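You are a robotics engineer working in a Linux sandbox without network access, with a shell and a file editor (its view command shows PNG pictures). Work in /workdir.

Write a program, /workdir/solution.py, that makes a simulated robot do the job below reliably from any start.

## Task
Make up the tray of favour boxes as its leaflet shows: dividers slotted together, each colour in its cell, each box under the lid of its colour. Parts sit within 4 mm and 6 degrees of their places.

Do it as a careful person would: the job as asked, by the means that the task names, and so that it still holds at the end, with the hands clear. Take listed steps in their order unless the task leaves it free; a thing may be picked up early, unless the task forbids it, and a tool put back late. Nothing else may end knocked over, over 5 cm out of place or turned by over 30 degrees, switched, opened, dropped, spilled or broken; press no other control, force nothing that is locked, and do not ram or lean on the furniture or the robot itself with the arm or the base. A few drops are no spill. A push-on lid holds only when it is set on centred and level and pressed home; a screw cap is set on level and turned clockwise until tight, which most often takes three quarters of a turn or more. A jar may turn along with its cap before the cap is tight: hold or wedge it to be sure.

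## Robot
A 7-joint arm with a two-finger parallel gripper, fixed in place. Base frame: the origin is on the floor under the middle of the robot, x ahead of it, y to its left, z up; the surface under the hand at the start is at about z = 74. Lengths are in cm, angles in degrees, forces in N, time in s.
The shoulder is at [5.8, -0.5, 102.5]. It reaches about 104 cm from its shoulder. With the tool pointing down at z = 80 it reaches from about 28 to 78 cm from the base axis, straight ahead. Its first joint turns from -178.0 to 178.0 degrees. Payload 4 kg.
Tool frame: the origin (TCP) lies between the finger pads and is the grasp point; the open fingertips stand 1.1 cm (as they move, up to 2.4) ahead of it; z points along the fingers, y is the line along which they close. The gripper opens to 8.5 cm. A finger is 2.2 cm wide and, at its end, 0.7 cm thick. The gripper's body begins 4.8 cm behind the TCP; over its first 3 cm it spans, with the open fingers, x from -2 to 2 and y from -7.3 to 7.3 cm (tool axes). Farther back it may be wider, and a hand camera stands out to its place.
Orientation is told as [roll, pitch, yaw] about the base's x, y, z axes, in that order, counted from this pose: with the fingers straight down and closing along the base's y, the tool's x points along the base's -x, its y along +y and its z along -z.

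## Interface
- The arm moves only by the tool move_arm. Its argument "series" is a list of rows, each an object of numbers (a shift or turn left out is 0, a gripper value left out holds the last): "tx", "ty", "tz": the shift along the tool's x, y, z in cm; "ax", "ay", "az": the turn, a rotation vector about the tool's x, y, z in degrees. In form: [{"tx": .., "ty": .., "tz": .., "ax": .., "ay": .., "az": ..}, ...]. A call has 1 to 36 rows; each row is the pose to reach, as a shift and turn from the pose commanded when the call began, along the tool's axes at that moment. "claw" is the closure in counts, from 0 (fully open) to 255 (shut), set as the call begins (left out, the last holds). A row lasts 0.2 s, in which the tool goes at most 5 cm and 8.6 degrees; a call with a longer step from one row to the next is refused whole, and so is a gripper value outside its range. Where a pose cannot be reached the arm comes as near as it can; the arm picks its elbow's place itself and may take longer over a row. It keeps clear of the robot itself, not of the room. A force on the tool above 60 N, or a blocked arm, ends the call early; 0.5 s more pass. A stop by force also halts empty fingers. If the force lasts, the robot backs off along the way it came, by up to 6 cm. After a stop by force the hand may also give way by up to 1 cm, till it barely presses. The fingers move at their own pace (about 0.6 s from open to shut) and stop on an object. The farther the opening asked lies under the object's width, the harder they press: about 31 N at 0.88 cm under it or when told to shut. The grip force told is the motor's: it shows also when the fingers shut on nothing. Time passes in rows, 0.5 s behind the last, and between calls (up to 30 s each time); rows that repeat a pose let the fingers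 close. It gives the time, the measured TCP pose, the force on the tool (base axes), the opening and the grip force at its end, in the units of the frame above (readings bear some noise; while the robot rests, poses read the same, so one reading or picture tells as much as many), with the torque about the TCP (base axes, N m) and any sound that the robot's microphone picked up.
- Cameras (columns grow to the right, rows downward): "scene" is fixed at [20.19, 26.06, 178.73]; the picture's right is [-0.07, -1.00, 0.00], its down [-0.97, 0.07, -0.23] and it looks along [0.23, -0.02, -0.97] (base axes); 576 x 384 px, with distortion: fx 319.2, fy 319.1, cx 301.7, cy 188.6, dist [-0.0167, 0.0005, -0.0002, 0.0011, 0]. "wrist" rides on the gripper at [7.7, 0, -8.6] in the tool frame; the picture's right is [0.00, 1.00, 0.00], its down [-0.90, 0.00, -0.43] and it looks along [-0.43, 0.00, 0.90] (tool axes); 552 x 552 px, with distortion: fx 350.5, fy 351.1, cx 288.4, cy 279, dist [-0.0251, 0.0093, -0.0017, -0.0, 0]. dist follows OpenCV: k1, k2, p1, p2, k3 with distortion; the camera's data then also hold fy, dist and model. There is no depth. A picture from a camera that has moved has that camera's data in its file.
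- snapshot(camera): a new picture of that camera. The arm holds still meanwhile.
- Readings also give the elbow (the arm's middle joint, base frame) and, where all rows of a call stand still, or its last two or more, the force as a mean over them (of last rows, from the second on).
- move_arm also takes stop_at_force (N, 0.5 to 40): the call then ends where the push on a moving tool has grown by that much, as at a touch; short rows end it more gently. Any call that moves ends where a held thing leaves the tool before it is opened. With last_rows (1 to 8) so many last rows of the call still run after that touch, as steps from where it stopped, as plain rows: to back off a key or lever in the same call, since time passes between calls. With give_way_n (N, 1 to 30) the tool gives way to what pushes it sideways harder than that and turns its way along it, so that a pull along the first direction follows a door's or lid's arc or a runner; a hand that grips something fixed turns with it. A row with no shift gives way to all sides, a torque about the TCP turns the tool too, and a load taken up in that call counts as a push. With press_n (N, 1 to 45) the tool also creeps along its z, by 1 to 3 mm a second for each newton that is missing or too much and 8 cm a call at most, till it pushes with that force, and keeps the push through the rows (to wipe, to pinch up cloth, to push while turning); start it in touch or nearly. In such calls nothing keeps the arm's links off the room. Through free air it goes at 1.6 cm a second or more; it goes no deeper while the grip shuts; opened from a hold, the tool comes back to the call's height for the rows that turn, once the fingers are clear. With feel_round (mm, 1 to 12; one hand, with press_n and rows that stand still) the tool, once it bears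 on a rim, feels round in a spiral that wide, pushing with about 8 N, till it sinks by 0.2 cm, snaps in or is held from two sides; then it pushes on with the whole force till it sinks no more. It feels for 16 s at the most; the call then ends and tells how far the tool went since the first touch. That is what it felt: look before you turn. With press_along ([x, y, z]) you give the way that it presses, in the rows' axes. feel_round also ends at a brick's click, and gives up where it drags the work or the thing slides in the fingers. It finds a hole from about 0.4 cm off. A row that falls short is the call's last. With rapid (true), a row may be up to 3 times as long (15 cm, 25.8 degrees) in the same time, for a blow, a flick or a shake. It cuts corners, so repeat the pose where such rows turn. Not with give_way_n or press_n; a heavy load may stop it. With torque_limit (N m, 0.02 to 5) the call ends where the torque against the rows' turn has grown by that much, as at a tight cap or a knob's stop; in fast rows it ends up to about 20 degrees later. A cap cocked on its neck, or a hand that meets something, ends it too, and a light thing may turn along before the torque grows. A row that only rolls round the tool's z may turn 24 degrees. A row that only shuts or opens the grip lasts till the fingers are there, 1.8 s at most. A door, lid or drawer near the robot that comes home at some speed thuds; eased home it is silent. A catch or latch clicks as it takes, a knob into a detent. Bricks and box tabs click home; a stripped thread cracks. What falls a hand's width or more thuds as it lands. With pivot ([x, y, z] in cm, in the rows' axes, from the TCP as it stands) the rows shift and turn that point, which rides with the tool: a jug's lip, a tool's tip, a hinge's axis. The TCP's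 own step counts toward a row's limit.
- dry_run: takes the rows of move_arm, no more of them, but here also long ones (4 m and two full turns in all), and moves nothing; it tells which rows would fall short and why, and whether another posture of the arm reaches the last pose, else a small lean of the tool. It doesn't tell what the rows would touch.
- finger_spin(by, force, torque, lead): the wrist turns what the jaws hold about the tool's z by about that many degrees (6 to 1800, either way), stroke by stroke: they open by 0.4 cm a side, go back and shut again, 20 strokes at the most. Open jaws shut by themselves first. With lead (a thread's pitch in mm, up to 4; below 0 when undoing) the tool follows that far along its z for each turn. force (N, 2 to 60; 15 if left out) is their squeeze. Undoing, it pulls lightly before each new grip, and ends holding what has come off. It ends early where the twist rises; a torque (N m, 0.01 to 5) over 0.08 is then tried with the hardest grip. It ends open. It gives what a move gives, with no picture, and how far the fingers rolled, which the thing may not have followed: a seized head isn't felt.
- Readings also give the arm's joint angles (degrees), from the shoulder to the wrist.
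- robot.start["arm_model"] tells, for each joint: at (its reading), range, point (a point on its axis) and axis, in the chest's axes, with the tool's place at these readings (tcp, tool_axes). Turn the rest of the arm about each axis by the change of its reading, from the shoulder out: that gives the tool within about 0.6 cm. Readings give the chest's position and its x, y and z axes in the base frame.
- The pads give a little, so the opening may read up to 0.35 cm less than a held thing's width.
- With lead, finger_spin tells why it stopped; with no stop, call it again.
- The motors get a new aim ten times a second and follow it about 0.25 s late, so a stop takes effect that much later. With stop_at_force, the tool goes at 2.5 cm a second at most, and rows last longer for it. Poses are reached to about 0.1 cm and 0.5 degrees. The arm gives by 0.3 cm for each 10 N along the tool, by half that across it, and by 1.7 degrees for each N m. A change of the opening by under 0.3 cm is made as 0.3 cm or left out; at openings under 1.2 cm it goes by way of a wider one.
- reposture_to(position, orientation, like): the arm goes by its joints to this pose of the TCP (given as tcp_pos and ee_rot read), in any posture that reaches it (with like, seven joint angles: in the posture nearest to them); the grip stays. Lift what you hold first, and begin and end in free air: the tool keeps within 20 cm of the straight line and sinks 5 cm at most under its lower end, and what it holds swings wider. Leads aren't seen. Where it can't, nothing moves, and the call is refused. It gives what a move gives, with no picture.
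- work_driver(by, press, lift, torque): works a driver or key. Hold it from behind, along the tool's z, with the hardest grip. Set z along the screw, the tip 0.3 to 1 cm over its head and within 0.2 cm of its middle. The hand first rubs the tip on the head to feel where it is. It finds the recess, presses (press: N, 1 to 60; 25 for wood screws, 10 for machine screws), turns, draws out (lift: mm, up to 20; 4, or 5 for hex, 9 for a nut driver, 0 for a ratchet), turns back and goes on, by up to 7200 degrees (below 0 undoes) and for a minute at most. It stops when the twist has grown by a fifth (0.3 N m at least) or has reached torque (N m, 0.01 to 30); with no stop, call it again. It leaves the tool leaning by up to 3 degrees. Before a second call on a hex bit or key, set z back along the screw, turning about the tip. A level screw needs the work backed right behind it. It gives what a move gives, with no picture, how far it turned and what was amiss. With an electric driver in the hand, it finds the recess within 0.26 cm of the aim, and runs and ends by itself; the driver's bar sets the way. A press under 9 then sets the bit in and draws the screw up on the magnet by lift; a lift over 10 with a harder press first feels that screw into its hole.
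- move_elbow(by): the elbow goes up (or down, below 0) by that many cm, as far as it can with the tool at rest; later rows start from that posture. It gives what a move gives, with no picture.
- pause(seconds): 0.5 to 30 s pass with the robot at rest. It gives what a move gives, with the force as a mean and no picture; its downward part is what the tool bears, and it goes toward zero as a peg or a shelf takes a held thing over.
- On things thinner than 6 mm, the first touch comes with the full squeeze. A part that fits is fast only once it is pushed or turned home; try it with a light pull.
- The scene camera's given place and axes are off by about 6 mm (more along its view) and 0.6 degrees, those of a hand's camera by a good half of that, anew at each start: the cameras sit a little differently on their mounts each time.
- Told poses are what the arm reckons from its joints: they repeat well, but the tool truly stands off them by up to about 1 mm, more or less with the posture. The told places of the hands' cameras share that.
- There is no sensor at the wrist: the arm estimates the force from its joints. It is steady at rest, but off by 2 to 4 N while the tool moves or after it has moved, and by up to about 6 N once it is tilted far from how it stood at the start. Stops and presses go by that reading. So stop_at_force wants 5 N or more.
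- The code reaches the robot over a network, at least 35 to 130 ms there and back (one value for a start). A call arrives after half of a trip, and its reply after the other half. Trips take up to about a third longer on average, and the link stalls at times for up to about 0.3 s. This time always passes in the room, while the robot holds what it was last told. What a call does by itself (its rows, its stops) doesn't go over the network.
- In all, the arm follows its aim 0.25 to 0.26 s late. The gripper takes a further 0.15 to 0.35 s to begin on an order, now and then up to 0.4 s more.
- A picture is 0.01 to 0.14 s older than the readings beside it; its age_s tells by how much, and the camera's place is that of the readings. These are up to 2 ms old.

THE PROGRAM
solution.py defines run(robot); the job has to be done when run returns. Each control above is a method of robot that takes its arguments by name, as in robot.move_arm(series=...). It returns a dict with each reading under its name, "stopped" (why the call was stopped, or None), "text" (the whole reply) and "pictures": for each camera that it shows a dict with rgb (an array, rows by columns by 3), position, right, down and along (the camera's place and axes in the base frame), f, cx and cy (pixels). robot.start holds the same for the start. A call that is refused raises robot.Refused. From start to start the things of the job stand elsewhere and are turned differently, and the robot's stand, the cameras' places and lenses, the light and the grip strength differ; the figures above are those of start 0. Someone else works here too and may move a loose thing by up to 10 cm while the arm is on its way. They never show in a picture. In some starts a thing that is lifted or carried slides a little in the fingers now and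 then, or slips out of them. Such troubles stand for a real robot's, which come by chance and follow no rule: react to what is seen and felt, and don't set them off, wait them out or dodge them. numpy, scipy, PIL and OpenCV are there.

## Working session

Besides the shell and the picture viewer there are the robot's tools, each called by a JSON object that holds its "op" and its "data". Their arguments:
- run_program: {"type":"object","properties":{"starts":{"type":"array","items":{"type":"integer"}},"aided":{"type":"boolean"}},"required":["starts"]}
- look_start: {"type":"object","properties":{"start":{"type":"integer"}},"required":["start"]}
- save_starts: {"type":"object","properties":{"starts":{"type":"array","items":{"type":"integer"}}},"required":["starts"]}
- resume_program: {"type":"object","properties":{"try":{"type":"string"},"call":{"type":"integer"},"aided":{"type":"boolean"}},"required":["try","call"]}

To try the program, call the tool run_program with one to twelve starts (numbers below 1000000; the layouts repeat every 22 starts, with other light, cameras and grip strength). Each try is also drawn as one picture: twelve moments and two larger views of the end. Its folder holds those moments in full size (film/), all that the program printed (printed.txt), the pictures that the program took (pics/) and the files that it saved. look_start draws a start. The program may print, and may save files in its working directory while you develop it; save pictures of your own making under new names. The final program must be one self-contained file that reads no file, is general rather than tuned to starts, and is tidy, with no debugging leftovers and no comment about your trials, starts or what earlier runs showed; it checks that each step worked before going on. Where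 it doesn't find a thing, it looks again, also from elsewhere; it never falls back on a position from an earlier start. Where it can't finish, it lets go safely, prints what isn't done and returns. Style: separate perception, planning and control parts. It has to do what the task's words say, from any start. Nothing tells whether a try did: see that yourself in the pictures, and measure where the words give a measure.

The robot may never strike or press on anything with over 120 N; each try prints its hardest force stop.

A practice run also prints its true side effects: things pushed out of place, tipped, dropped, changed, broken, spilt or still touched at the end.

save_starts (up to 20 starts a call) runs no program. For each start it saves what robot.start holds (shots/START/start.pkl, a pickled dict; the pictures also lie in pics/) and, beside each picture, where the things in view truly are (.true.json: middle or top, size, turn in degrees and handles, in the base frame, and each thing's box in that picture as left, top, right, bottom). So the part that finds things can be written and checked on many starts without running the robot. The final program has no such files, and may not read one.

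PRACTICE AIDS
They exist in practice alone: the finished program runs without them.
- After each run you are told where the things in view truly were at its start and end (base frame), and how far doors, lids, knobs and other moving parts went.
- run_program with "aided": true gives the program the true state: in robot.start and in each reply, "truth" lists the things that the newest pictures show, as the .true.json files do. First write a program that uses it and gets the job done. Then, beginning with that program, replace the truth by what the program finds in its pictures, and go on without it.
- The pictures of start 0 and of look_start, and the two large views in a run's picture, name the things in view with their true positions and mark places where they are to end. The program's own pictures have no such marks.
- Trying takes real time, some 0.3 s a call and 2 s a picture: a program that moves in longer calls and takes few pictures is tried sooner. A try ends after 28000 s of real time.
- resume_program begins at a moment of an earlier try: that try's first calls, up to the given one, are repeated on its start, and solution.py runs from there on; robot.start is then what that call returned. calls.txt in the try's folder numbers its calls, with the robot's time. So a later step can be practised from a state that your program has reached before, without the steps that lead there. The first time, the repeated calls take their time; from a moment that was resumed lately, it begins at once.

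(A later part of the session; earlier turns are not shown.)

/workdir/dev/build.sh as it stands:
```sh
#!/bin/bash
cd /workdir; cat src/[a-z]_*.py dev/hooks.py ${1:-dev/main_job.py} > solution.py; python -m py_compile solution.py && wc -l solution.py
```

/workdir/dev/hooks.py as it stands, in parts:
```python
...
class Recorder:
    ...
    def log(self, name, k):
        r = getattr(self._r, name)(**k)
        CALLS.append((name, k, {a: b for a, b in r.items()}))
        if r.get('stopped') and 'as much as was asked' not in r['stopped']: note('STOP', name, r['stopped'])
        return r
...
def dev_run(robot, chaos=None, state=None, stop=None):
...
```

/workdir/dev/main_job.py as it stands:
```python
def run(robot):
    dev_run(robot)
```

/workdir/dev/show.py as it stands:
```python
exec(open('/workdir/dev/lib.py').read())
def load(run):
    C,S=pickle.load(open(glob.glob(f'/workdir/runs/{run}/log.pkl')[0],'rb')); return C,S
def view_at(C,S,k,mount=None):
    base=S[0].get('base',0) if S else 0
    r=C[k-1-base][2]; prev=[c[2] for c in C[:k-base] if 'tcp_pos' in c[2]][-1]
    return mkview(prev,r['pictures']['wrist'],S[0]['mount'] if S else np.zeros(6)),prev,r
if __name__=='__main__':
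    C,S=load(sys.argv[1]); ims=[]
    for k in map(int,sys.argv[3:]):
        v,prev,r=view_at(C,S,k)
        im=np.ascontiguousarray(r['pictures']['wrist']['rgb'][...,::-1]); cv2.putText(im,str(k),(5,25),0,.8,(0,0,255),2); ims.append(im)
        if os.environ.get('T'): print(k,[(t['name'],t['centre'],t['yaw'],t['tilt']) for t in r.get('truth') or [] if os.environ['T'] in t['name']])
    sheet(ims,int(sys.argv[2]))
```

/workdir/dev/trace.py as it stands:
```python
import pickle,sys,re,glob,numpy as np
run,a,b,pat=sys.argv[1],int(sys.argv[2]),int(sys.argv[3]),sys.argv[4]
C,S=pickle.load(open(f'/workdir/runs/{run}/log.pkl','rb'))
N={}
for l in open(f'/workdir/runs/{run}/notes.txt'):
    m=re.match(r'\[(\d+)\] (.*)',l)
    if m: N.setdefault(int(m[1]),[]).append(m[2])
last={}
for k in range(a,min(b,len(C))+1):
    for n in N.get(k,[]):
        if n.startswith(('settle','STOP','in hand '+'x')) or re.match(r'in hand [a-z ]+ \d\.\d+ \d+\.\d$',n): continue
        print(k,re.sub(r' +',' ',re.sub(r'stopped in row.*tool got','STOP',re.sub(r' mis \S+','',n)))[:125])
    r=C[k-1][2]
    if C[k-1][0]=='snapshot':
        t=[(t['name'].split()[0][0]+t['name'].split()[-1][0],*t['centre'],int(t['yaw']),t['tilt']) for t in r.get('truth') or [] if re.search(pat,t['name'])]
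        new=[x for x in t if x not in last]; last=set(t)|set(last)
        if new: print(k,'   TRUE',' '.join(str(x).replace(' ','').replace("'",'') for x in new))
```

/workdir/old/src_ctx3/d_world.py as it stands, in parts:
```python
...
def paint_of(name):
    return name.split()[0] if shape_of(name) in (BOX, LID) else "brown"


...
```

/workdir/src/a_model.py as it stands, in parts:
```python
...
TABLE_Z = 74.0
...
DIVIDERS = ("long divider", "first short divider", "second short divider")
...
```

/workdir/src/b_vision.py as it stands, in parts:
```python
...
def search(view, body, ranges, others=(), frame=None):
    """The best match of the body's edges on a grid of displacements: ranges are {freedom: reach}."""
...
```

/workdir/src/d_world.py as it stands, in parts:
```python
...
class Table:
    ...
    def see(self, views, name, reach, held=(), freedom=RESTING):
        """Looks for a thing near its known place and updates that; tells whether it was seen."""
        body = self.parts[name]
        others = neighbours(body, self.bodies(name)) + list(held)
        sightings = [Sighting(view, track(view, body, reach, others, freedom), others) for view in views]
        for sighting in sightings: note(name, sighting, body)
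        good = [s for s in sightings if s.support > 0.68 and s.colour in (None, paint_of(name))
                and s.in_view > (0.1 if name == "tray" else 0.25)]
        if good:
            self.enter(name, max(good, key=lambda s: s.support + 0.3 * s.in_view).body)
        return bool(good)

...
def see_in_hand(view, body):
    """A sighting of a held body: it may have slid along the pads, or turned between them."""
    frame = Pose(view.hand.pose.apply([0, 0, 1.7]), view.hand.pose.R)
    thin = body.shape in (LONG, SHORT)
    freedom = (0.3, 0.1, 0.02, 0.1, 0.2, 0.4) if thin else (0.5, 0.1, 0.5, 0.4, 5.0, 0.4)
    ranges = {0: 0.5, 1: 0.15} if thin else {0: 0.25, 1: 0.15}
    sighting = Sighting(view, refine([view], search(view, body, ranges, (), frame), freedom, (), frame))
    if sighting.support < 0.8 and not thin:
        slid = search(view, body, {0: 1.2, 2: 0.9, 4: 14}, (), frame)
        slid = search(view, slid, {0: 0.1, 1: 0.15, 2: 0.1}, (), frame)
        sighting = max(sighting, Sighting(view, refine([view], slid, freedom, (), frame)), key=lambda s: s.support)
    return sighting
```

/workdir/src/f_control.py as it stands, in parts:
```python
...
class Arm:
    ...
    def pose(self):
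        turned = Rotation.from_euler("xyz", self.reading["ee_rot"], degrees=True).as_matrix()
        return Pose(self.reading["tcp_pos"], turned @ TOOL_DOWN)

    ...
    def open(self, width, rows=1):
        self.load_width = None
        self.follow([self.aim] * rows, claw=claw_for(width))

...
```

View /workdir/tmp/m1.png

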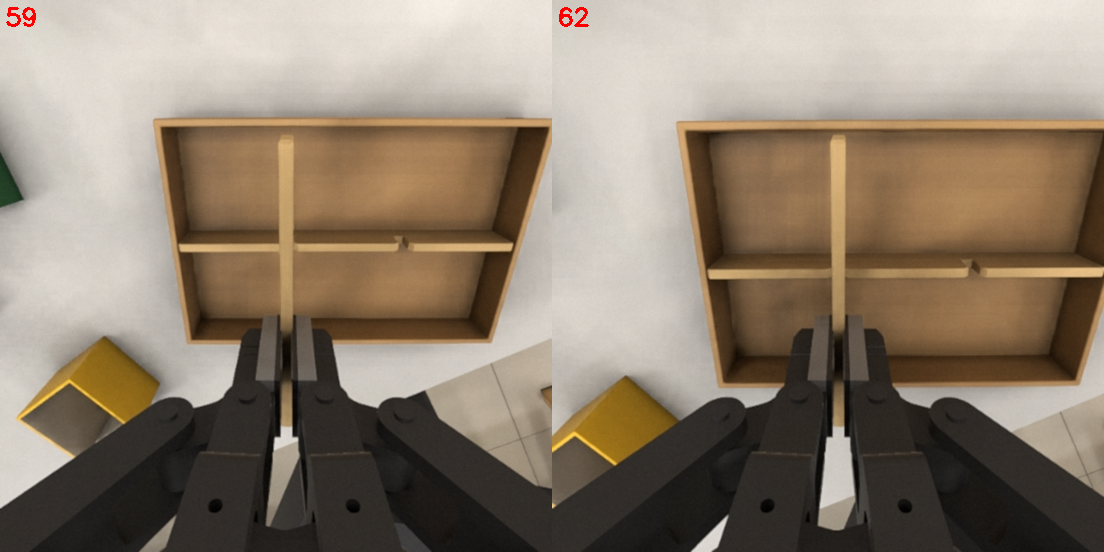

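```bash
cd /workdir && python - <<'E'
p='/workdir/src/d_world.py'; s=open(p).read()
s=s.replace("freedom = (0.3, 0.1, 0.02, 0.1, 0.2, 0.4) if thin","freedom = (0.04, 0.1, 0.02, 0.1, 0.2, 0.4) if thin").replace("ranges = {0: 0.5, 1: 0.15} if thin","ranges = {1: 0.15} if thin")
s=s.replace('''        good = [s for s in sightings if s.support > 0.68 and s.colour in (None, paint_of(name))
                and s.in_view > (0.1 if name == "tray" else 0.25)]
''','''        well_lit = body.pose.tilt < 1 and body.pose.t[2] < TABLE_Z + 0.1
        good = [s for s in sightings if s.support > 0.68 and s.in_view > (0.1 if name == "tray" else 0.25)
                and (s.colour in (None, paint_of(name)) or not well_lit)]
''')
open(p,'w').write(s)
E
cat > dev/main_chaos.py <<'E'
def run(robot):
    rng = np.random.default_rng(int(np.ravel(robot.start['pictures']['wrist']['rgb'])[:9999].sum()))
    done = collections.Counter()
    def chaos(job, k):
        name = job.carried
        if done[name] or 'stop_at_force' in k and rng.random() < 0.8: return None
        if rng.random() > (0.2 if name in DIVIDERS else 0.11) * min(len(k['series']) / 10, 1.5): return None
        done[name] += 1
        return int(rng.integers(len(k['series'])))
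    dev_run(robot, chaos)
E
dev/build.sh dev/main_chaos.py
```

```text
2196 solution.py
```

{"op": "run_program", "data": {"starts": [0,1,2,4,19,20], "aided": true}}

```text
start 0: the program ran to its end; ended at 1395 s after 751 calls; force stops 0; side effects: none; picture: runs/015_start0/film.png
truly, at the start (base frame, cm): brown favour tray middle [43.8, 16.0, 75.2], turned -89.0 degrees; long slotted divider middle [58.7, 36.3, 76.1], turned -51.0 degrees; short slotted divider middle [52.8, 31.6, 76.1], turned -51.0 degrees; short slotted divider middle [55.7, 33.9, 76.1], turned -51.0 degrees; red favour box middle [37.0, 47.0, 76.0], turned -143.0 degrees; red favour box lid middle [64.5, 14.9, 74.8], turned 138.0 degrees; yellow favour box middle [28.5, 24.1, 76.0], turned -9.0 degrees; yellow favour box lid middle [53.2, -3.4, 74.8], turned -154.0 degrees; green favour box middle [35.4, 28.2, 76.0], turned -57.0 degrees; green favour box lid middle [80.3, 7.0, 74.8], turned -65.0 degrees; pink favour box middle [26.7, 46.6, 76.0], turned 73.0 degrees; pink favour box lid middle [77.7, 21.9, 74.8], turned 109.0 degrees; blue favour box middle [20.0, 37.5, 76.0], turned -96.0 degrees; blue favour box lid middle [77.4, -9.1, 74.8], turned -86.0 degrees; white favour box middle [45.3, 41.9, 76.0], turned -170.0 degrees; white favour box lid middle [59.9, 2.3, 74.8], turned -36.0 degrees
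truly, at the end (base frame, cm): brown favour tray middle [44.1, 16.2, 75.2], turned -89.0 degrees; short slotted divider middle [44.1, 18.9, 75.4], turned 2.0 degrees; red favour box lid middle [46.8, 21.7, 77.7], turned 92.0 degrees; yellow favour box lid middle [46.9, 16.3, 77.7], turned -88.0 degrees; green favour box lid middle [47.0, 10.9, 77.7], turned -89.0 degrees; pink favour box lid middle [41.4, 21.5, 77.7], turned -88.0 degrees; blue favour box lid middle [41.5, 16.1, 77.7], turned -89.0 degrees; white favour box lid middle [41.6, 10.7, 77.7], turned 1.0 degrees; divider rack middle [56.0, 34.0, 74.7], turned -52.0 degrees; favour tray leaflet middle [67.9, 51.8, 87.3], turned -46.0 degrees
DONE {'long divider': 2, 'first short divider': 6, 'red box': 2, 'pink box': 1, 'white box': 3, 'blue box': 1, 'green lid': 1, 'pink lid': 2}

start 1: the program ran to its end; ended at 1586 s after 660 calls; force stops 0; side effects: none; picture: runs/015_start1/film.png
truly, at the start (base frame, cm): brown favour tray middle [57.5, 14.5, 75.2], turned -90.0 degrees; long slotted divider middle [74.6, 18.7, 76.1], turned -88.0 degrees; short slotted divider middle [67.0, 18.5, 76.1], turned -88.0 degrees; short slotted divider middle [70.8, 18.6, 76.1], turned -88.0 degrees; red favour box middle [50.0, 50.5, 76.0], turned 147.0 degrees; red favour box lid middle [45.9, 24.7, 74.8], turned 36.0 degrees; yellow favour box middle [65.3, 30.3, 76.0], turned -175.0 degrees; yellow favour box lid middle [50.3, -5.8, 74.8], turned -28.0 degrees; green favour box middle [71.5, 42.5, 76.0], turned 99.0 degrees; green favour box lid middle [62.6, -15.0, 74.8], turned 127.0 degrees; pink favour box middle [48.5, 37.2, 76.0], turned 64.0 degrees; pink favour box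 lid middle [59.9, 0.0, 74.8], turned -123.0 degrees; blue favour box middle [44.0, 11.3, 76.0], turned -143.0 degrees; blue favour box lid middle [70.9, 4.9, 74.8], turned -120.0 degrees; white favour box middle [58.5, 42.9, 76.0], turned -124.0 degrees; white favour box lid middle [71.5, -22.5, 74.8], turned -59.0 degrees
truly, at the end (base frame, cm): brown favour tray middle [57.8, 15.1, 75.2], turned -91.0 degrees; short slotted divider middle [57.8, 12.5, 75.4], turned 179.0 degrees; red favour box lid middle [60.7, 20.5, 77.7], turned -1.0 degrees; yellow favour box lid middle [60.6, 15.1, 77.7], turned 88.0 degrees; green favour box lid middle [60.4, 9.6, 77.7], turned 178.0 degrees; pink favour box middle [55.3, 20.5, 76.3], turned -1.0 degrees; pink favour box lid middle [55.3, 20.5, 77.7], turned 179.0 degrees; blue favour box middle [55.2, 15.2, 76.3], turned 179.0 degrees; blue favour box lid middle [70.9, 4.9, 74.8], turned -120.0 degrees; white favour box middle [55.0, 9.9, 76.3], turned 178.0 degrees; white favour box lid middle [71.5, -22.5, 74.8], turned -59.0 degrees; divider rack middle [70.9, 18.6, 74.7], turned -89.0 degrees
FAILED Unfinished('the pink box was not found') {'long divider': 1, 'green box': 1, 'white box': 1, 'green lid': 1, 'pink lid': 1, 'pink box': 2}

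start 2: the program ran to its end; ended at 882 s after 505 calls; force stops 0; side effects: none; picture: runs/015_start2/film.png
truly, at the start (base frame, cm): brown favour tray middle [47.9, 19.9, 75.2], turned 38.0 degrees; long slotted divider middle [66.4, 32.5, 76.1], turned -39.0 degrees; short slotted divider middle [61.6, 26.5, 76.1], turned -39.0 degrees; short slotted divider middle [64.0, 29.5, 76.1], turned -39.0 degrees; red favour box middle [35.1, 40.5, 76.0], turned -39.0 degrees; red favour box lid middle [56.2, 9.6, 74.8], turned 81.0 degrees; yellow favour box middle [25.4, 41.4, 76.0], turned -17.0 degrees; yellow favour box lid middle [84.5, 9.9, 74.8], turned -47.0 degrees; green favour box middle [72.5, 16.8, 76.0], turned -129.0 degrees; green favour box lid middle [73.6, -17.1, 74.8], turned -147.0 degrees; pink favour box middle [51.0, 51.2, 76.0], turned 130.0 degrees; pink favour box lid middle [64.2, 0.0, 74.8], turned 119.0 degrees; blue favour box middle [29.0, 24.9, 76.0], turned -27.0 degrees; blue favour box lid middle [68.8, 9.1, 74.8], turned -123.0 degrees; white favour box middle [44.6, 38.5, 76.0], turned 57.0 degrees; white favour box lid middle [73.8, -4.9, 74.8], turned -166.0 degrees
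truly, at the end (base frame, cm): brown favour tray middle [48.1, 20.0, 75.2], turned 37.0 degrees; short slotted divider middle [46.1, 18.4, 75.4], turned -52.0 degrees; red favour box lid middle [54.2, 21.1, 77.7], turned 127.0 degrees; yellow favour box lid middle [49.9, 17.9, 77.7], turned -52.0 degrees; green favour box lid middle [45.6, 14.6, 77.7], turned -52.0 degrees; pink favour box lid middle [50.9, 25.4, 77.7], turned -142.0 degrees; blue favour box lid middle [46.8, 22.2, 77.7], turned -52.0 degrees; white favour box lid middle [42.3, 18.9, 77.7], turned -143.0 degrees; divider rack middle [64.6, 30.2, 74.7], turned -38.0 degrees; favour tray leaflet middle [84.3, 42.6, 87.3], turned -49.0 degrees
DONE {'long divider': 1, 'first short divider': 1, 'yellow box': 1, 'blue box': 1, 'red lid': 1, 'green lid': 1, 'pink lid': 1}

start 4: the program ran to its end; ended at 982 s after 473 calls; force stops 0; side effects: none; picture: runs/015_start4/film.png
truly, at the start (base frame, cm): brown favour tray middle [49.9, 25.4, 75.2], turned -135.0 degrees; long slotted divider middle [68.4, 43.3, 76.1], turned -47.0 degrees; short slotted divider middle [62.8, 38.1, 76.1], turned -47.0 degrees; short slotted divider middle [65.6, 40.7, 76.1], turned -47.0 degrees; red favour box middle [28.0, 39.6, 76.0], turned 47.0 degrees; red favour box lid middle [74.5, 10.8, 74.8], turned -119.0 degrees; yellow favour box middle [32.4, 31.6, 76.0], turned -55.0 degrees; yellow favour box lid middle [89.8, 16.9, 74.8], turned -126.0 degrees; green favour box middle [36.4, 57.7, 76.0], turned 33.0 degrees; green favour box lid middle [69.3, -4.8, 74.8], turned 26.0 degrees; pink favour box middle [53.0, 48.9, 76.0], turned -146.0 degrees; pink favour box lid middle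 [63.9, 20.3, 74.8], turned 136.0 degrees; blue favour box middle [49.4, 39.6, 76.0], turned 157.0 degrees; blue favour box lid middle [59.2, 10.7, 74.8], turned 75.0 degrees; white favour box middle [43.0, 51.9, 76.0], turned 44.0 degrees; white favour box lid middle [87.9, 2.6, 74.8], turned -64.0 degrees
truly, at the end (base frame, cm): brown favour tray middle [50.3, 25.7, 75.2], turned -134.0 degrees; long slotted divider middle [50.3, 25.8, 75.4], turned 46.0 degrees; short slotted divider middle [52.3, 27.7, 75.4], turned -45.0 degrees; short slotted divider middle [48.5, 23.8, 75.4], turned 134.0 degrees; red favour box middle [56.1, 27.7, 76.3], turned 45.0 degrees; red favour box lid middle [56.2, 27.7, 77.7], turned -45.0 degrees; yellow favour box middle [52.4, 23.9, 76.3], turned -135.0 degrees; yellow favour box lid middle [52.9, 12.5, 74.8], turned -138.0 degrees; green favour box middle [48.5, 19.9, 76.3], turned 46.0 degrees; green favour box lid middle [69.3, -4.8, 74.8], turned 26.0 degrees; pink favour box middle [52.2, 31.5, 76.3], turned 136.0 degrees; pink favour box lid middle [63.9, 20.3, 74.8], turned 136.0 degrees; blue favour box middle [48.4, 27.7, 76.3], turned 135.0 degrees; blue favour box lid middle [59.2, 10.7, 74.8], turned 75.0 degrees; white favour box middle [44.7, 23.8, 76.3], turned -44.0 degrees; white favour box lid middle [87.9, 2.6, 74.8], turned -64.0 degrees
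FAILED Unfinished('the yellow lid does not go into its place') {'second short divider': 1, 'yellow box': 1, 'red lid': 1, 'yellow lid': 15}

start 19: the program ran to its end; ended at 800 s after 471 calls; force stops 0; side effects: none; picture: runs/015_start19/film.png
truly, at the start (base frame, cm): brown favour tray middle [48.8, 23.7, 75.2], turned -38.0 degrees; long slotted divider middle [61.4, 39.5, 76.1], turned -45.0 degrees; short slotted divider middle [56.0, 34.1, 76.1], turned -45.0 degrees; short slotted divider middle [58.7, 36.8, 76.1], turned -45.0 degrees; red favour box middle [40.2, 42.6, 76.0], turned 140.0 degrees; red favour box lid middle [78.6, 2.6, 74.8], turned -111.0 degrees; yellow favour box middle [27.4, 43.3, 76.0], turned -100.0 degrees; yellow favour box lid middle [58.4, 9.1, 74.8], turned -27.0 degrees; green favour box middle [31.4, 25.0, 76.0], turned -75.0 degrees; green favour box lid middle [68.2, 0.6, 74.8], turned 95.0 degrees; pink favour box middle [39.0, 33.3, 76.0], turned 133.0 degrees; pink favour box lid middle [71.6, 30.6, 74.8], turned 21.0 degrees; blue favour box middle [23.7, 32.0, 76.0], turned 59.0 degrees; blue favour box lid middle [67.3, 17.7, 74.8], turned 55.0 degrees; white favour box middle [36.7, 17.8, 76.0], turned 42.0 degrees; white favour box lid middle [48.0, 6.8, 74.8], turned 75.0 degrees
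truly, at the end (base frame, cm): brown favour tray middle [49.0, 23.7, 75.2], turned -38.0 degrees; long slotted divider middle [49.0, 23.7, 75.4], turned -38.0 degrees; red favour box lid middle [46.5, 29.2, 77.7], turned -38.0 degrees; yellow favour box lid middle [50.8, 25.8, 77.7], turned -37.0 degrees; green favour box lid middle [55.1, 22.4, 77.7], turned 52.0 degrees; pink favour box lid middle [43.2, 24.9, 77.7], turned 52.0 degrees; blue favour box lid middle [47.4, 21.6, 77.7], turned 52.0 degrees; white favour box lid middle [51.8, 18.2, 77.7], turned 142.0 degrees; divider rack middle [58.7, 36.8, 74.7], turned -45.0 degrees; favour tray leaflet middle [69.3, 60.0, 87.3], turned -47.0 degrees
DONE {'first short divider': 1, 'second short divider': 2, 'blue box': 1, 'blue lid': 1}

start 20: the program ran to its end; ended at 1691 s after 680 calls; force stops 0; side effects: none; picture: runs/015_start20/film.png
truly, at the start (base frame, cm): brown favour tray middle [38.7, 28.2, 75.2], turned -52.0 degrees; long slotted divider middle [54.3, 41.6, 76.1], turned -33.0 degrees; short slotted divider middle [50.2, 35.2, 76.1], turned -33.0 degrees; short slotted divider middle [52.2, 38.4, 76.1], turned -33.0 degrees; red favour box middle [19.1, 46.9, 76.0], turned -122.0 degrees; red favour box lid middle [30.1, 18.9, 74.8], turned -10.0 degrees; yellow favour box middle [36.4, 13.7, 76.0], turned -39.0 degrees; yellow favour box lid middle [56.9, 22.1, 74.8], turned 27.0 degrees; green favour box middle [35.3, 50.5, 76.0], turned 41.0 degrees; green favour box lid middle [67.8, 1.1, 74.8], turned -121.0 degrees; pink favour box middle [25.8, 34.9, 76.0], turned -156.0 degrees; pink favour box lid middle [49.0, 11.1, 74.8], turned -92.0 degrees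; blue favour box middle [32.8, 61.1, 76.0], turned 33.0 degrees; blue favour box lid middle [41.6, 5.0, 74.8], turned 61.0 degrees; white favour box middle [24.9, 57.7, 76.0], turned -62.0 degrees; white favour box lid middle [54.4, 1.1, 74.8], turned 158.0 degrees
truly, at the end (base frame, cm): brown favour tray middle [38.1, 29.2, 75.2], turned -53.0 degrees; long slotted divider middle [38.1, 29.2, 75.4], turned 127.0 degrees; red favour box middle [37.0, 35.1, 76.3], turned -143.0 degrees; red favour box lid middle [37.0, 35.2, 77.7], turned -53.0 degrees; yellow favour box lid middle [40.2, 30.9, 77.7], turned 127.0 degrees; green favour box lid middle [43.6, 26.5, 77.7], turned -143.0 degrees; pink favour box middle [32.7, 31.9, 76.3], turned -144.0 degrees; pink favour box lid middle [32.6, 31.9, 77.7], turned -53.0 degrees; blue favour box middle [36.0, 27.7, 76.3], turned 37.0 degrees; blue favour box lid middle [41.6, 5.0, 74.8], turned 61.0 degrees; white favour box middle [39.1, 23.3, 76.3], turned -55.0 degrees; white favour box lid middle [54.4, 1.1, 74.8], turned 158.0 degrees
FAILED Unfinished('the pink box was not found') {'pink box': 5}
```

```bash
cd /workdir; for s in 1 4 20; do echo == $s; grep -E "SETBACK|CHAOS|fallen [a-z]|=====" runs/015_start$s/notes.txt | cut -c1-130 | tail -32; done
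```

```text
== 1
[364] ===== pink lid (0, array([-128.63,    0.  ,    0.  ]), np.float64(6.5))
[383] ===== pink box None
[385] SETBACK pink box the pink box is not where it should be
[394] fallen pink box 0.4 [55.2  15.05 76.13] 3.64
[404] fallen pink box 0.44 [55.12  9.84 76.28] 0.36
[414] fallen pink box 0.56 [55.14 15.18 76.25] 1.57
[424] fallen pink box 0.38 [54.61  9.93 76.56] 13.73
[434] fallen pink box 0.32 [54.2  20.62 77.83] 57.53
[444] fallen pink box 0.58 [55.25  9.87 76.29] 0.49
[454] fallen pink box 0.61 [55.09  9.86 76.29] 0.44
[454] ===== pink box None
[456] SETBACK pink box the pink box is not where it should be
[467] fallen pink box 0.32 [54.35 10.09 76.95] 17.91
[477] fallen pink box 0.4 [54.29  9.87 76.28] 0.88
[487] fallen pink box 0.56 [55.25  9.85 76.3 ] 0.57
[497] fallen pink box 0.45 [55.27  9.8  76.37] 4.67
[507] fallen pink box 0.45 [55.19 15.21 76.29] 0.7
[517] fallen pink box 0.52 [55.24  9.82 76.25] 0.29
[527] fallen pink box 0.38 [87.37 18.87 78.12] 64.43
[537] fallen pink box 0.29 [54.55  9.98 77.51] 41.95
[547] fallen pink box 0.28 [54.38 21.03 77.29] 66.02
[557] fallen pink box 0.32 [54.19  9.07 77.43] 5.9
[567] fallen pink box 0.37 [87.76  7.93 78.07] 49.61
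[576] fallen pink box 0.38 [54.53 21.44 77.7 ] 89.39
[586] fallen pink box 0.25 [30.63 44.67 79.33] 58.21
[596] fallen pink box 0.27 [55.39 21.85 77.67] 132.66
[607] fallen pink box 0.34 [89.   23.37 77.2 ] 65.13
[617] fallen pink box 0.24 [ 37.91 -26.08  77.88] 113.26
[627] fallen pink box 0.32 [84.29 -5.45 80.99] 41.48
[638] fallen pink box 0.36 [88.59 33.79 77.7 ] 99.62
[648] fallen pink box 0.28 [48.56 69.16 78.09] 34.47
[659] fallen pink box 0.22 [53.84 59.31 76.59] 78.51
== 4
[348] ===== yellow lid (2, array([131.74,  30.  ,  -0.  ]), np.float64(6.5))
[351] SETBACK yellow lid the yellow lid is not where it should be
[360] fallen yellow lid 0.77 [52.94 12.61 74.74] 179.55
[360] ===== yellow lid (2, array([131.83,  30.  ,  -0.  ]), np.float64(6.5))
[363] SETBACK yellow lid the yellow lid is not where it should be
[372] fallen yellow lid 0.78 [52.95 12.6  74.78] 179.48
[372] ===== yellow lid (2, array([131.96,  40.  ,  -0.  ]), np.float64(6.5))
[375] SETBACK yellow lid the yellow lid is not where it should be
[384] fallen yellow lid 0.78 [52.93 12.6  74.75] 179.63
[384] ===== yellow lid (2, array([131.88,  35.  ,  -0.  ]), np.float64(6.5))
[387] SETBACK yellow lid the yellow lid is not where it should be
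[396] fallen yellow lid 0.79 [52.95 12.59 74.81] 179.75
[396] ===== yellow lid (2, array([131.83,  30.  ,  -0.  ]), np.float64(6.5))
[399] SETBACK yellow lid the yellow lid is not where it should be
[408] fallen yellow lid 0.76 [52.95 12.6  74.75] 179.52
[408] ===== yellow lid (2, array([131.9,  40. ,  -0. ]), np.float64(6.5))
[411] SETBACK yellow lid the yellow lid is not where it should be
[420] fallen yellow lid 0.76 [52.96 12.58 74.77] 179.56
[420] ===== yellow lid (2, array([131.89,  30.  ,  -0.  ]), np.float64(6.5))
[423] SETBACK yellow lid the yellow lid is not where it should be
[432] fallen yellow lid 0.78 [52.93 12.59 74.77] 179.56
[432] ===== yellow lid (2, array([131.86,  40.  ,  -0.  ]), np.float64(6.5))
[435] SETBACK yellow lid the yellow lid is not where it should be
[444] fallen yellow lid 0.73 [52.92 12.59 74.71] 179.33
[444] ===== yellow lid (2, array([131.98,  30.  ,  -0.  ]), np.float64(6.5))
[447] SETBACK yellow lid the yellow lid is not where it should be
[456] fallen yellow lid 0.77 [52.92 12.6  74.81] 179.61
[456] ===== yellow lid (2, array([131.85,  30.  ,  -0.  ]), np.float64(6.5))
[459] SETBACK yellow lid the yellow lid is not where it should be
[468] fallen yellow lid 0.79 [52.95 12.59 74.78] 179.44
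[468] ===== yellow lid (2, array([131.89,  30.  ,  -0.  ]), np.float64(6.5))
[471] SETBACK yellow lid the yellow lid is not where it should be
== 20
[390] SETBACK pink box the pink box had to be worked free
[399] fallen pink box 0.53 [39.11 23.29 76.31] 0.5
[409] fallen pink box 0.54 [35.9  27.8  76.32] 0.97
[419] fallen pink box 0.48 [39.09 23.31 76.36] 4.0
[429] fallen pink box 0.53 [35.94 27.75 76.3 ] 0.65
[439] fallen pink box 0.48 [39.16 23.21 76.37] 2.05
[449] fallen pink box 0.54 [35.96 27.75 76.35] 0.51
[459] fallen pink box 0.5 [35.83 27.61 76.17] 3.68
[469] fallen pink box 0.63 [39.13 23.29 76.31] 0.44
[469] ===== pink box None
[473] SETBACK pink box the pink box is not where it should be
[482] fallen pink box 0.41 [35.93 27.76 76.36] 0.31
[492] fallen pink box 0.44 [39.17 23.36 76.28] 1.64
[502] fallen pink box 0.45 [35.95 27.73 76.28] 0.57
[512] fallen pink box 0.41 [39.22 23.08 76.37] 3.5
[522] fallen pink box 0.4 [56.97 50.28 78.13] 45.52
[532] fallen pink box 0.38 [39.06 23.51 76.2 ] 1.35
[541] fallen pink box 0.44 [36.02 27.78 76.28] 0.86
[551] fallen pink box 0.52 [35.96 27.75 76.33] 0.49
[561] fallen pink box 0.19 [45.92 -5.79 79.2 ] 34.29
[570] fallen pink box 0.26 [32.27 32.79 77.9 ] 120.99
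[580] fallen pink box 0.31 [59.41 50.93 78.54] 58.93
[590] fallen pink box 0.28 [74.04 42.04 78.36] 98.05
[600] fallen pink box 0.34 [57.26 51.85 78.94] 85.24
[610] fallen pink box 0.2 [30.79  6.85 77.59] 93.09
[620] fallen pink box 0.19 [56.14  1.58 77.86] 79.2
[630] fallen pink box 0.25 [ 48.7  -13.65  77.36] 0.66
[639] fallen pink box 0.37 [50.45 57.73 77.55] 71.17
[649] fallen pink box 0.24 [ 2.53 38.16 78.21] 85.4
[659] fallen pink box 0.45 [ 85.09 -21.99  81.43] 90.16
[670] fallen pink box 0.29 [ 88.99 -26.92  78.04] 96.4
[679] fallen pink box 0.24 [11.46 63.3  77.38] 73.83
```

```bash
cd /workdir && sed -i 's/^        if n.startswith.*$/        if n.startswith(("settle","feel","gripped")): continue/' dev/trace.py; python dev/trace.py 015_start1 364 385 'pink'; python dev/trace.py 015_start20 364 390 'pink|tray'; python dev/trace.py 015_start4 346 352 'yellow.*lid'; python dev/show.py 015_start4 2 351 375
```

```text
364 fallen 0.51 0.81
364 fallen pink lid 0.81 [58.69 2.24 74.8 ] 0.41
364 blue lid sup 0.95 view 1.00 blue at [70.92 4.86 74. ] yaw 60.0 d [ 0.02 -0.04 0. ] r [ 0. -0. 0.]
364 blue lid sup 0.99 view 0.53 blue at [70.88 4.88 74. ] yaw 60.0 d [-0.02 -0.02 0. ] r [0. 0. 0.]
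364 blue lid sup 0.99 view 0.82 blue at [70.9 4.89 74.01] yaw 59.8 d [-0.01 -0.01 0. ] r [-0. -0. -0.16]
364 blue lid sup 0.83 view 1.00 blue at [70.92 4.87 74. ] yaw 59.8 d [ 0.01 -0.03 0. ] r [-0. -0. -0.2]
364 ===== pink lid (0, array([-128.63, 0. , 0. ]), np.float64(6.5))
364    TRUE (pb,55.2,20.5,76.3,-2,0) (pl,58.7,2.3,74.8,-129,0)
366 pink lid sup 1.00 view 1.00 pink at [58.67 2.23 74.01] yaw -128.7 d [-0.01 -0.01 0.01] r [-0. 0. -0.05]
372 in hand sup 1.00 view 0.75 pink at [48.37 20.18 79.9 ] yaw 179.9 d [-0.05 -0.03 -0.01] r [ 0.12 0.56 -0.08]
372 pink box sup 0.98 view 1.00 pink at [55.27 20.47 74.21] yaw -1.7 d [0.26 0.31 0. ] r [-0. -0. -1.4]
372    TRUE (pl,48.4,20.2,80.7,180,0)
377 in hand sup 0.98 view 0.75 pink at [55.19 20.31 79.03] yaw 178.4 d [-0.05 -0.03 -0.01] r [ 0.18 0.59 -0. ]
377    TRUE (pl,55.1,20.3,79.8,178,9)
379 placed pink lid [-1. -1. 0.] 0.65 [ 0.02 -0.01 0.63] [-0.3, -0.2, -0.1]
383 pink lid sup 1.00 view 1.00 pink at [55.38 20.51 77.01] yaw 178.6 d [0.11 0.04 0.15] r [ 0.22 -0.08 0.29]
383 ===== pink box None
383    TRUE (pb,55.3,20.5,76.3,-1,0) (pl,55.3,20.5,77.7,179,0)
385 pink box sup 0.00 view 0.00 blue at [55.32 20.54 74.21] yaw -1.8 d [0.05 0.08 0. ] r [ 0. -0. -0.06]
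385 SETBACK pink box the pink box is not where it should be
367    TRUE (bt,38.1,29.2,75.2,-53,0) (pb,32.7,31.8,76.3,-144,0) (pl,32.6,31.8,77.7,-53,0)
373 fallen 0.26 0.37 0.20 0.21 0.22 0.21 0.16 0.57 0.18 0.17 0.19 0.21
373 fallen pink box 0.57 [35.91 27.53 76.32] 0.66
383 fallen 0.35 0.62 0.21 0.23 0.19 0.22
383 fallen pink box 0.62 [39.13 23.17 76.34] 0.37
383 pink lid sup 0.87 view 1.00 pink at [32.6 31.84 76.94] yaw 36.7 d [ 0.01 -0. 0. ] r [0. 0. 0.01]
383 pink lid sup 0.89 view 1.00 pink at [32.61 31.9 76.94] yaw 36.9 d [0.02 0.06 0. ] r [0. 0. 0.2]
383 pink lid sup 0.99 view 0.76 pink at [32.56 31.86 76.94] yaw 36.6 d [-0.03 0.01 0. ] r [-0. 0. -0.13]
383 pink lid sup 1.00 view 1.00 pink at [32.6 31.86 76.94] yaw 36.7 d [0.01 0.01 0.01] r [ 0. -0. -0.03]
383 blue lid sup 0.00 view 0.00 None at [41.61 4.98 74. ] yaw 61.3 d [0. 0. 0.] r [0. 0. 0.]
383 blue lid sup 0.99 view 0.38 blue at [41.53 5.01 74. ] yaw 61.0 d [-0.07 0.03 -0. ] r [-0. 0. -0.34]
383 blue lid sup 0.92 view 1.00 blue at [41.5 5.01 74. ] yaw 61.1 d [-0.1 0.03 -0. ] r [-0. 0. -0.2]
383 blue lid sup 0.94 view 1.00 blue at [41.55 4.97 74. ] yaw 61.0 d [-0.05 -0.01 0. ] r [-0. -0. -0.33]
383 ===== pink box None
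386 pink box sup 1.00 view 1.00 yellow at [39.13 23.21 74.33] yaw 37.1 d [ 0. 0.03 -0.01] r [ 0. -0. -0.08]
390 SETBACK pink box the pink box had to be worked free
346    TRUE (yl,52.9,12.5,74.8,-138,180)
348 fallen 0.54 0.78
348 fallen yellow lid 0.78 [52.93 12.61 74.72] 179.76
348 pink lid sup 0.86 view 1.00 pink at [63.91 20.46 74.03] yaw 46.2 d [-0.09 0.02 0. ] r [ 0. -0. 0.02]
348 pink lid sup 0.94 view 1.00 pink at [64. 20.42 74.03] yaw 46.2 d [ 0.01 -0.02 0. ] r [ 0. -0. -0.06]
348 pink lid sup 0.92 view 0.34 None at [63.97 20.49 74.03] yaw 46.4 d [-0.02 0.05 0. ] r [ 0. -0. 0.16]
348 pink lid sup 0.94 view 1.00 pink at [63.95 20.47 74.03] yaw 46.1 d [-0.05 0.03 0. ] r [ 0. -0. -0.07]
348 blue lid sup 0.92 view 1.00 blue at [59.27 10.82 74.01] yaw 75.0 d [-0.08 0.04 0. ] r [ 0. -0. 0.09]
348 blue lid sup 1.00 view 1.00 blue at [59.34 10.77 74.02] yaw 74.9 d [ 0. -0.01 0.01] r [ 0. -0. 0.01]
348 blue lid sup 0.99 view 1.00 blue at [59.32 10.85 74.01] yaw 74.9 d [-0.02 0.07 0. ] r [-0. 0. 0.02]
348 blue lid sup 0.90 view 1.00 blue at [59.28 10.83 74.01] yaw 75.0 d [-0.06 0.05 0. ] r [-0. -0. 0.09]
348 ===== yellow lid (2, array([131.74, 30. , -0. ]), np.float64(6.5))
351 yellow lid sup 0.94 view 0.18 yellow at [52.92 12.55 75.6 ] yaw -138.3 d [-0.01 -0.06 0. ] r [ 0. -0. -0.08]
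351 SETBACK yellow lid the yellow lid is not where it should be
```

View /workdir/tmp/m1.png

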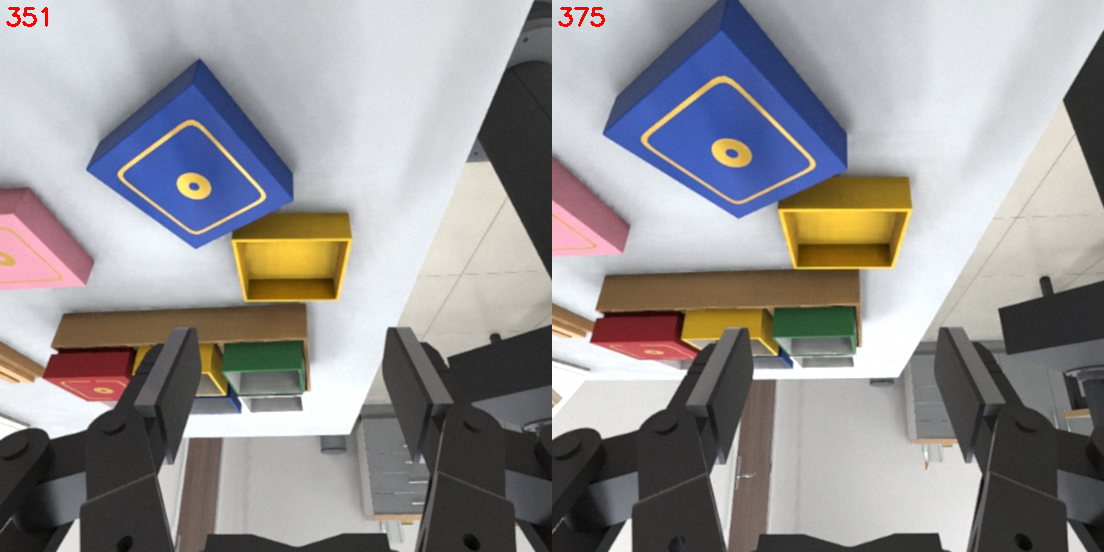

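```bash
cd /workdir && cat > dev/ev.py <<'E'
import sys,re
for run in sys.argv[1:]:
    out=[]
    for l in open(f'/workdir/runs/{run}/notes.txt'):
        l=re.sub(r'np.float64|array|[\[\](),]',' ',l); l=re.sub(r'(\d+\.\d)\d',r'\1',re.sub(r' +',' ',l)).strip()
        l=l.replace(' divider','').replace('first short','s1').replace('second short','s2')
        if re.search(r'SETBACK',l): out.append(re.sub(r'SETBACK (s1|s2|long|\w+ box|\w+ lid|tray) (the )?','!',l)[:70])
        elif re.search(r'fallen [a-z]',l): w=l.split(); out.append(f"found c{w[-5]} z{w[-2]} t{float(w[-1]):.0f}")
        elif '=====' in l and not re.search(r'(s1|s2|long|box|lid) 0 ',l): w=l.split(); out.append(w[0]+' '+' '.join(w[2:-4])+f' p{w[-3]} r{w[-2]}' if 'None' not in l else l)
        elif 'CHAOS' in l: out.append('\n  '+' '.join(l.split()[:-2]))
    print(run,' | '.join(out)[:int(__import__('os').environ.get('N',2500))])
E
python dev/ev.py 015_start0 015_start2 015_start19; N=700 python dev/ev.py 015_start1 015_start4 015_start20; cat > dev/moved.py <<'E'
import pickle,glob,sys,numpy as np
for f in sorted(glob.glob('/workdir/runs/0[01]*/log.pkl')):
    try: C,S=pickle.load(open(f,'rb'))
    except Exception: continue
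    if not C or not isinstance(C[0],tuple): continue
    last={}; out=[]
    for k,c in enumerate(C):
        if c[0]!='snapshot': continue
        for t in c[2].get('truth') or []:
            n=t['name']; p=np.array(t['centre'])
            if 'short' in n: continue
            if n in last and abs(p[2]-last[n][0][2])<.1 and np.linalg.norm(p-last[n][0])>1.5 and not last[n][2]: out.append((n,last[n][1],k+1,round(float(np.linalg.norm(p-last[n][0])),1)))
            last[n]=(p,k+1,n in last and (last[n][2] or abs(p[2]-last[n][0][2])>.1))
    if out: print(f.split('/')[-2],out)
E
python dev/moved.py
```

```text
015_start0 
  34 CHAOS long | 37 !jaws are empty | found c0.8 z74.1 t90 | 46 long 2 p0. r-0. | 61 long 1 p0. r55. | 67 !jaws are empty | found c0.7 z78.1 t91 | 77 long 1 p-0.2 r60.9 | 119 !s1 is not where it should be | found c0.5 z75.8 t169 | found c0.6 z75.8 t164 | 138 s1 3 p-0.1 r15.6 | 142 !s1 is not where it should be | found c0.6 z75.9 t164 | 151 s1 3 p-0.4 r-15.5 | 153 !s1 is not where it should be | found c0.6 z75.9 t164 | found c0.6 z75.8 t165 | 174 s1 3 p0.1 r15.0 | 178 !s1 is not where it should be | found c0.5 z75.8 t165 | found c0.6 z75.8 t164 | 197 s1 3 p-0.5 r16.3 | 201 !s1 is not where it should be | found c0.6 z75.8 t166 | 210 s1 3 p-14.9 r-14.6 | 212 !s1 is not where it should be | found c0.6 z75.9 t20 | 281 !red box has slid in the fingers | 
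  295 CHAOS red box | 298 !jaws are empty | found c0.6 z78.5 t0 | 
  373 CHAOS pink box | 376 !jaws are empty | found c0.7 z75.9 t0 | 405 !white box is not where it should be | found c0.8 z75.9 t0 | 
  423 CHAOS white box | 426 !jaws are empty | found c0.6 z77.1 t30 | 453 !white box caught at the mouth of its place | 
  490 CHAOS blue box | 493 !jaws are empty | found c0.6 z76. t0 | 561 green lid 1 p-10. r0. | 
  568 CHAOS green lid | 571 !jaws are empty | found c0.8 z74.8 t1 | 599 pink lid 1 p-10. r-0. | 
  621 CHAOS pink lid | 624 !jaws are empty | found c0.7 z78.1 t20 | 642 !jaws are empty | found c0.6 z78.9 t13 | 670 blue lid 1 p-10. r0. | found c0.6 z77.6 t0
015_start2 
  34 CHAOS long | 37 !jaws are empty | found c0.7 z75.4 t71 | 46 long 2 p-0.5 r11.2 | 60 long 1 p0. r-60. | 104 !s1 is not where it should be | found c0.8 z75.9 t27 | 
  145 CHAOS s2 | 
  181 CHAOS yellow box | 184 !jaws are empty | found c0.7 z77.0 t27 | 
  265 CHAOS white box | 279 !jaws are empty | found c0.7 z75.9 t0 | 
  316 CHAOS red lid | 319 !jaws are empty | found c0.6 z79.1 t0 | 349 yellow lid 1 p-15. r0. | 
  361 CHAOS yellow lid | 
  391 CHAOS green lid | 394 !jaws are empty | found c0.7 z74.7 t1 | 
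  428 CHAOS pink lid | 431 !jaws are empty | found c0.7 z76. t31
015_start19 
  57 CHAOS s1 | 59 !jaws are empty | found c0.7 z76.5 t11 | 
  97 CHAOS s2 | 100 !jaws are empty | found c0.7 z76.7 t90 | 110 s2 2 p0.0 r-16.2 | 121 !jaws are empty | found c0.7 z75.0 t0 | 131 s2 1 p-0. r-0. | 269 !jaws are empty | found c0.6 z76. t0 | 296 red lid 1 p-10. r0. | 367 pink lid 1 p-10. r0. | 
  407 CHAOS blue lid | 410 !jaws are empty | found c0.8 z74.8 t0
015_start1 
  32 CHAOS long | 35 !jaws are empty | found c0.7 z76.1 t1 | 146 green box 1 p-15. r-0. | 
  154 CHAOS green box | 157 !arm did not get to its goal stopped chaos | found c0.6 z75.9 t0 | 
  232 CHAOS white box | 235 !jaws are empty | found c0.5 z76.6 t7 | found c0.7 z76.2 t0 | 
  315 CHAOS green lid | 318 !jaws are empty | found c0.7 z74.8 t0 | 
  352 CHAOS pink lid | 354 !jaws are empty | found c0.8 z74.8 t0 | 383 ===== pink box None | 385 !pink box is not where it should be | found c0.4 z76.1 t4 | found c0.4 z76.2 t0 | found c0.5 z76.2 t2 | found c0.3 z76.5 t14 | found c0.3 z77.8 t58 | found c0.5 z76.2 t0 | found c0.6 z76.2 t0 | 454 ===== pink box None | 456 !pink box is not where it shoul
015_start4 
  76 CHAOS s2 | 79 !jaws are empty | found c0.7 z76.2 t35 | 132 !yellow box is not where it should be | found c0.7 z76.0 t0 | 
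  247 CHAOS red lid | 250 !jaws are empty | found c0.7 z74.7 t0 | 278 yellow lid 1 p-40. r0. | 
  299 CHAOS yellow lid | 302 !jaws are empty | found c0.7 z74.7 t179 | 312 yellow lid 2 p40. r-0. | 315 !yellow lid is not where it should be | found c0.7 z74.8 t180 | 324 yellow lid 2 p30. r-0. | 327 !yellow lid is not where it should be | found c0.7 z74.7 t180 | 336 yellow lid 2 p40. r-0. | 339 !yellow lid is not where it should be | found c0.7 z74.7 t180 | 348 yellow lid 2 p30. r-0. | 351 !yellow lid is not where it should be | found c0.7 z74.7 t180 | 360 yellow lid 2 
015_start20 
  149 CHAOS pink box | 152 !jaws are empty | found c0.6 z77.2 t30 | 162 pink box 1 p-10.2 r0.0 | 306 ===== pink box None | 308 !pink box is not where it should be | found c0.5 z76.3 t2 | found c0.5 z76.3 t0 | found c0.4 z76.3 t0 | found c0.6 z76.3 t0 | 347 ===== pink box None | 354 !pink box had to be worked free | found c0.5 z76.3 t2 | found c0.5 z76.3 t1 | found c0.6 z76.3 t0 | 383 ===== pink box None | 390 !pink box had to be worked free | found c0.5 z76.3 t0 | found c0.5 z76.3 t1 | found c0.4 z76.3 t4 | found c0.5 z76.3 t1 | found c0.4 z76.3 t2 | found c0.5 z76.3 t0 | found c0.5 z76.1 t4 | found c0.6 z76.3 t0 | 469 ===== pink box None | 473 !pink box is not where it should be | found c0
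014_start10 [('pink favour box lid', 297, 307, 16.5)]
014_start3 [('blue favour box', 209, 219, 18.1), ('yellow favour box lid', 280, 289, 2.0)]
015_start0 [('pink favour box', 367, 379, 26.5), ('white favour box', 403, 405, 8.2), ('blue favour box', 486, 496, 25.1), ('green favour box lid', 563, 575, 8.7)]
015_start1 [('green favour box lid', 311, 322, 1.6), ('pink favour box lid', 348, 358, 2.6)]
015_start19 [('blue favour box', 266, 273, 10.0)]
015_start2 [('blue favour box', 275, 283, 8.6), ('green favour box lid', 386, 398, 29.0)]
015_start4 [('yellow favour box', 130, 132, 8.9), ('red favour box lid', 242, 253, 3.4)]
```

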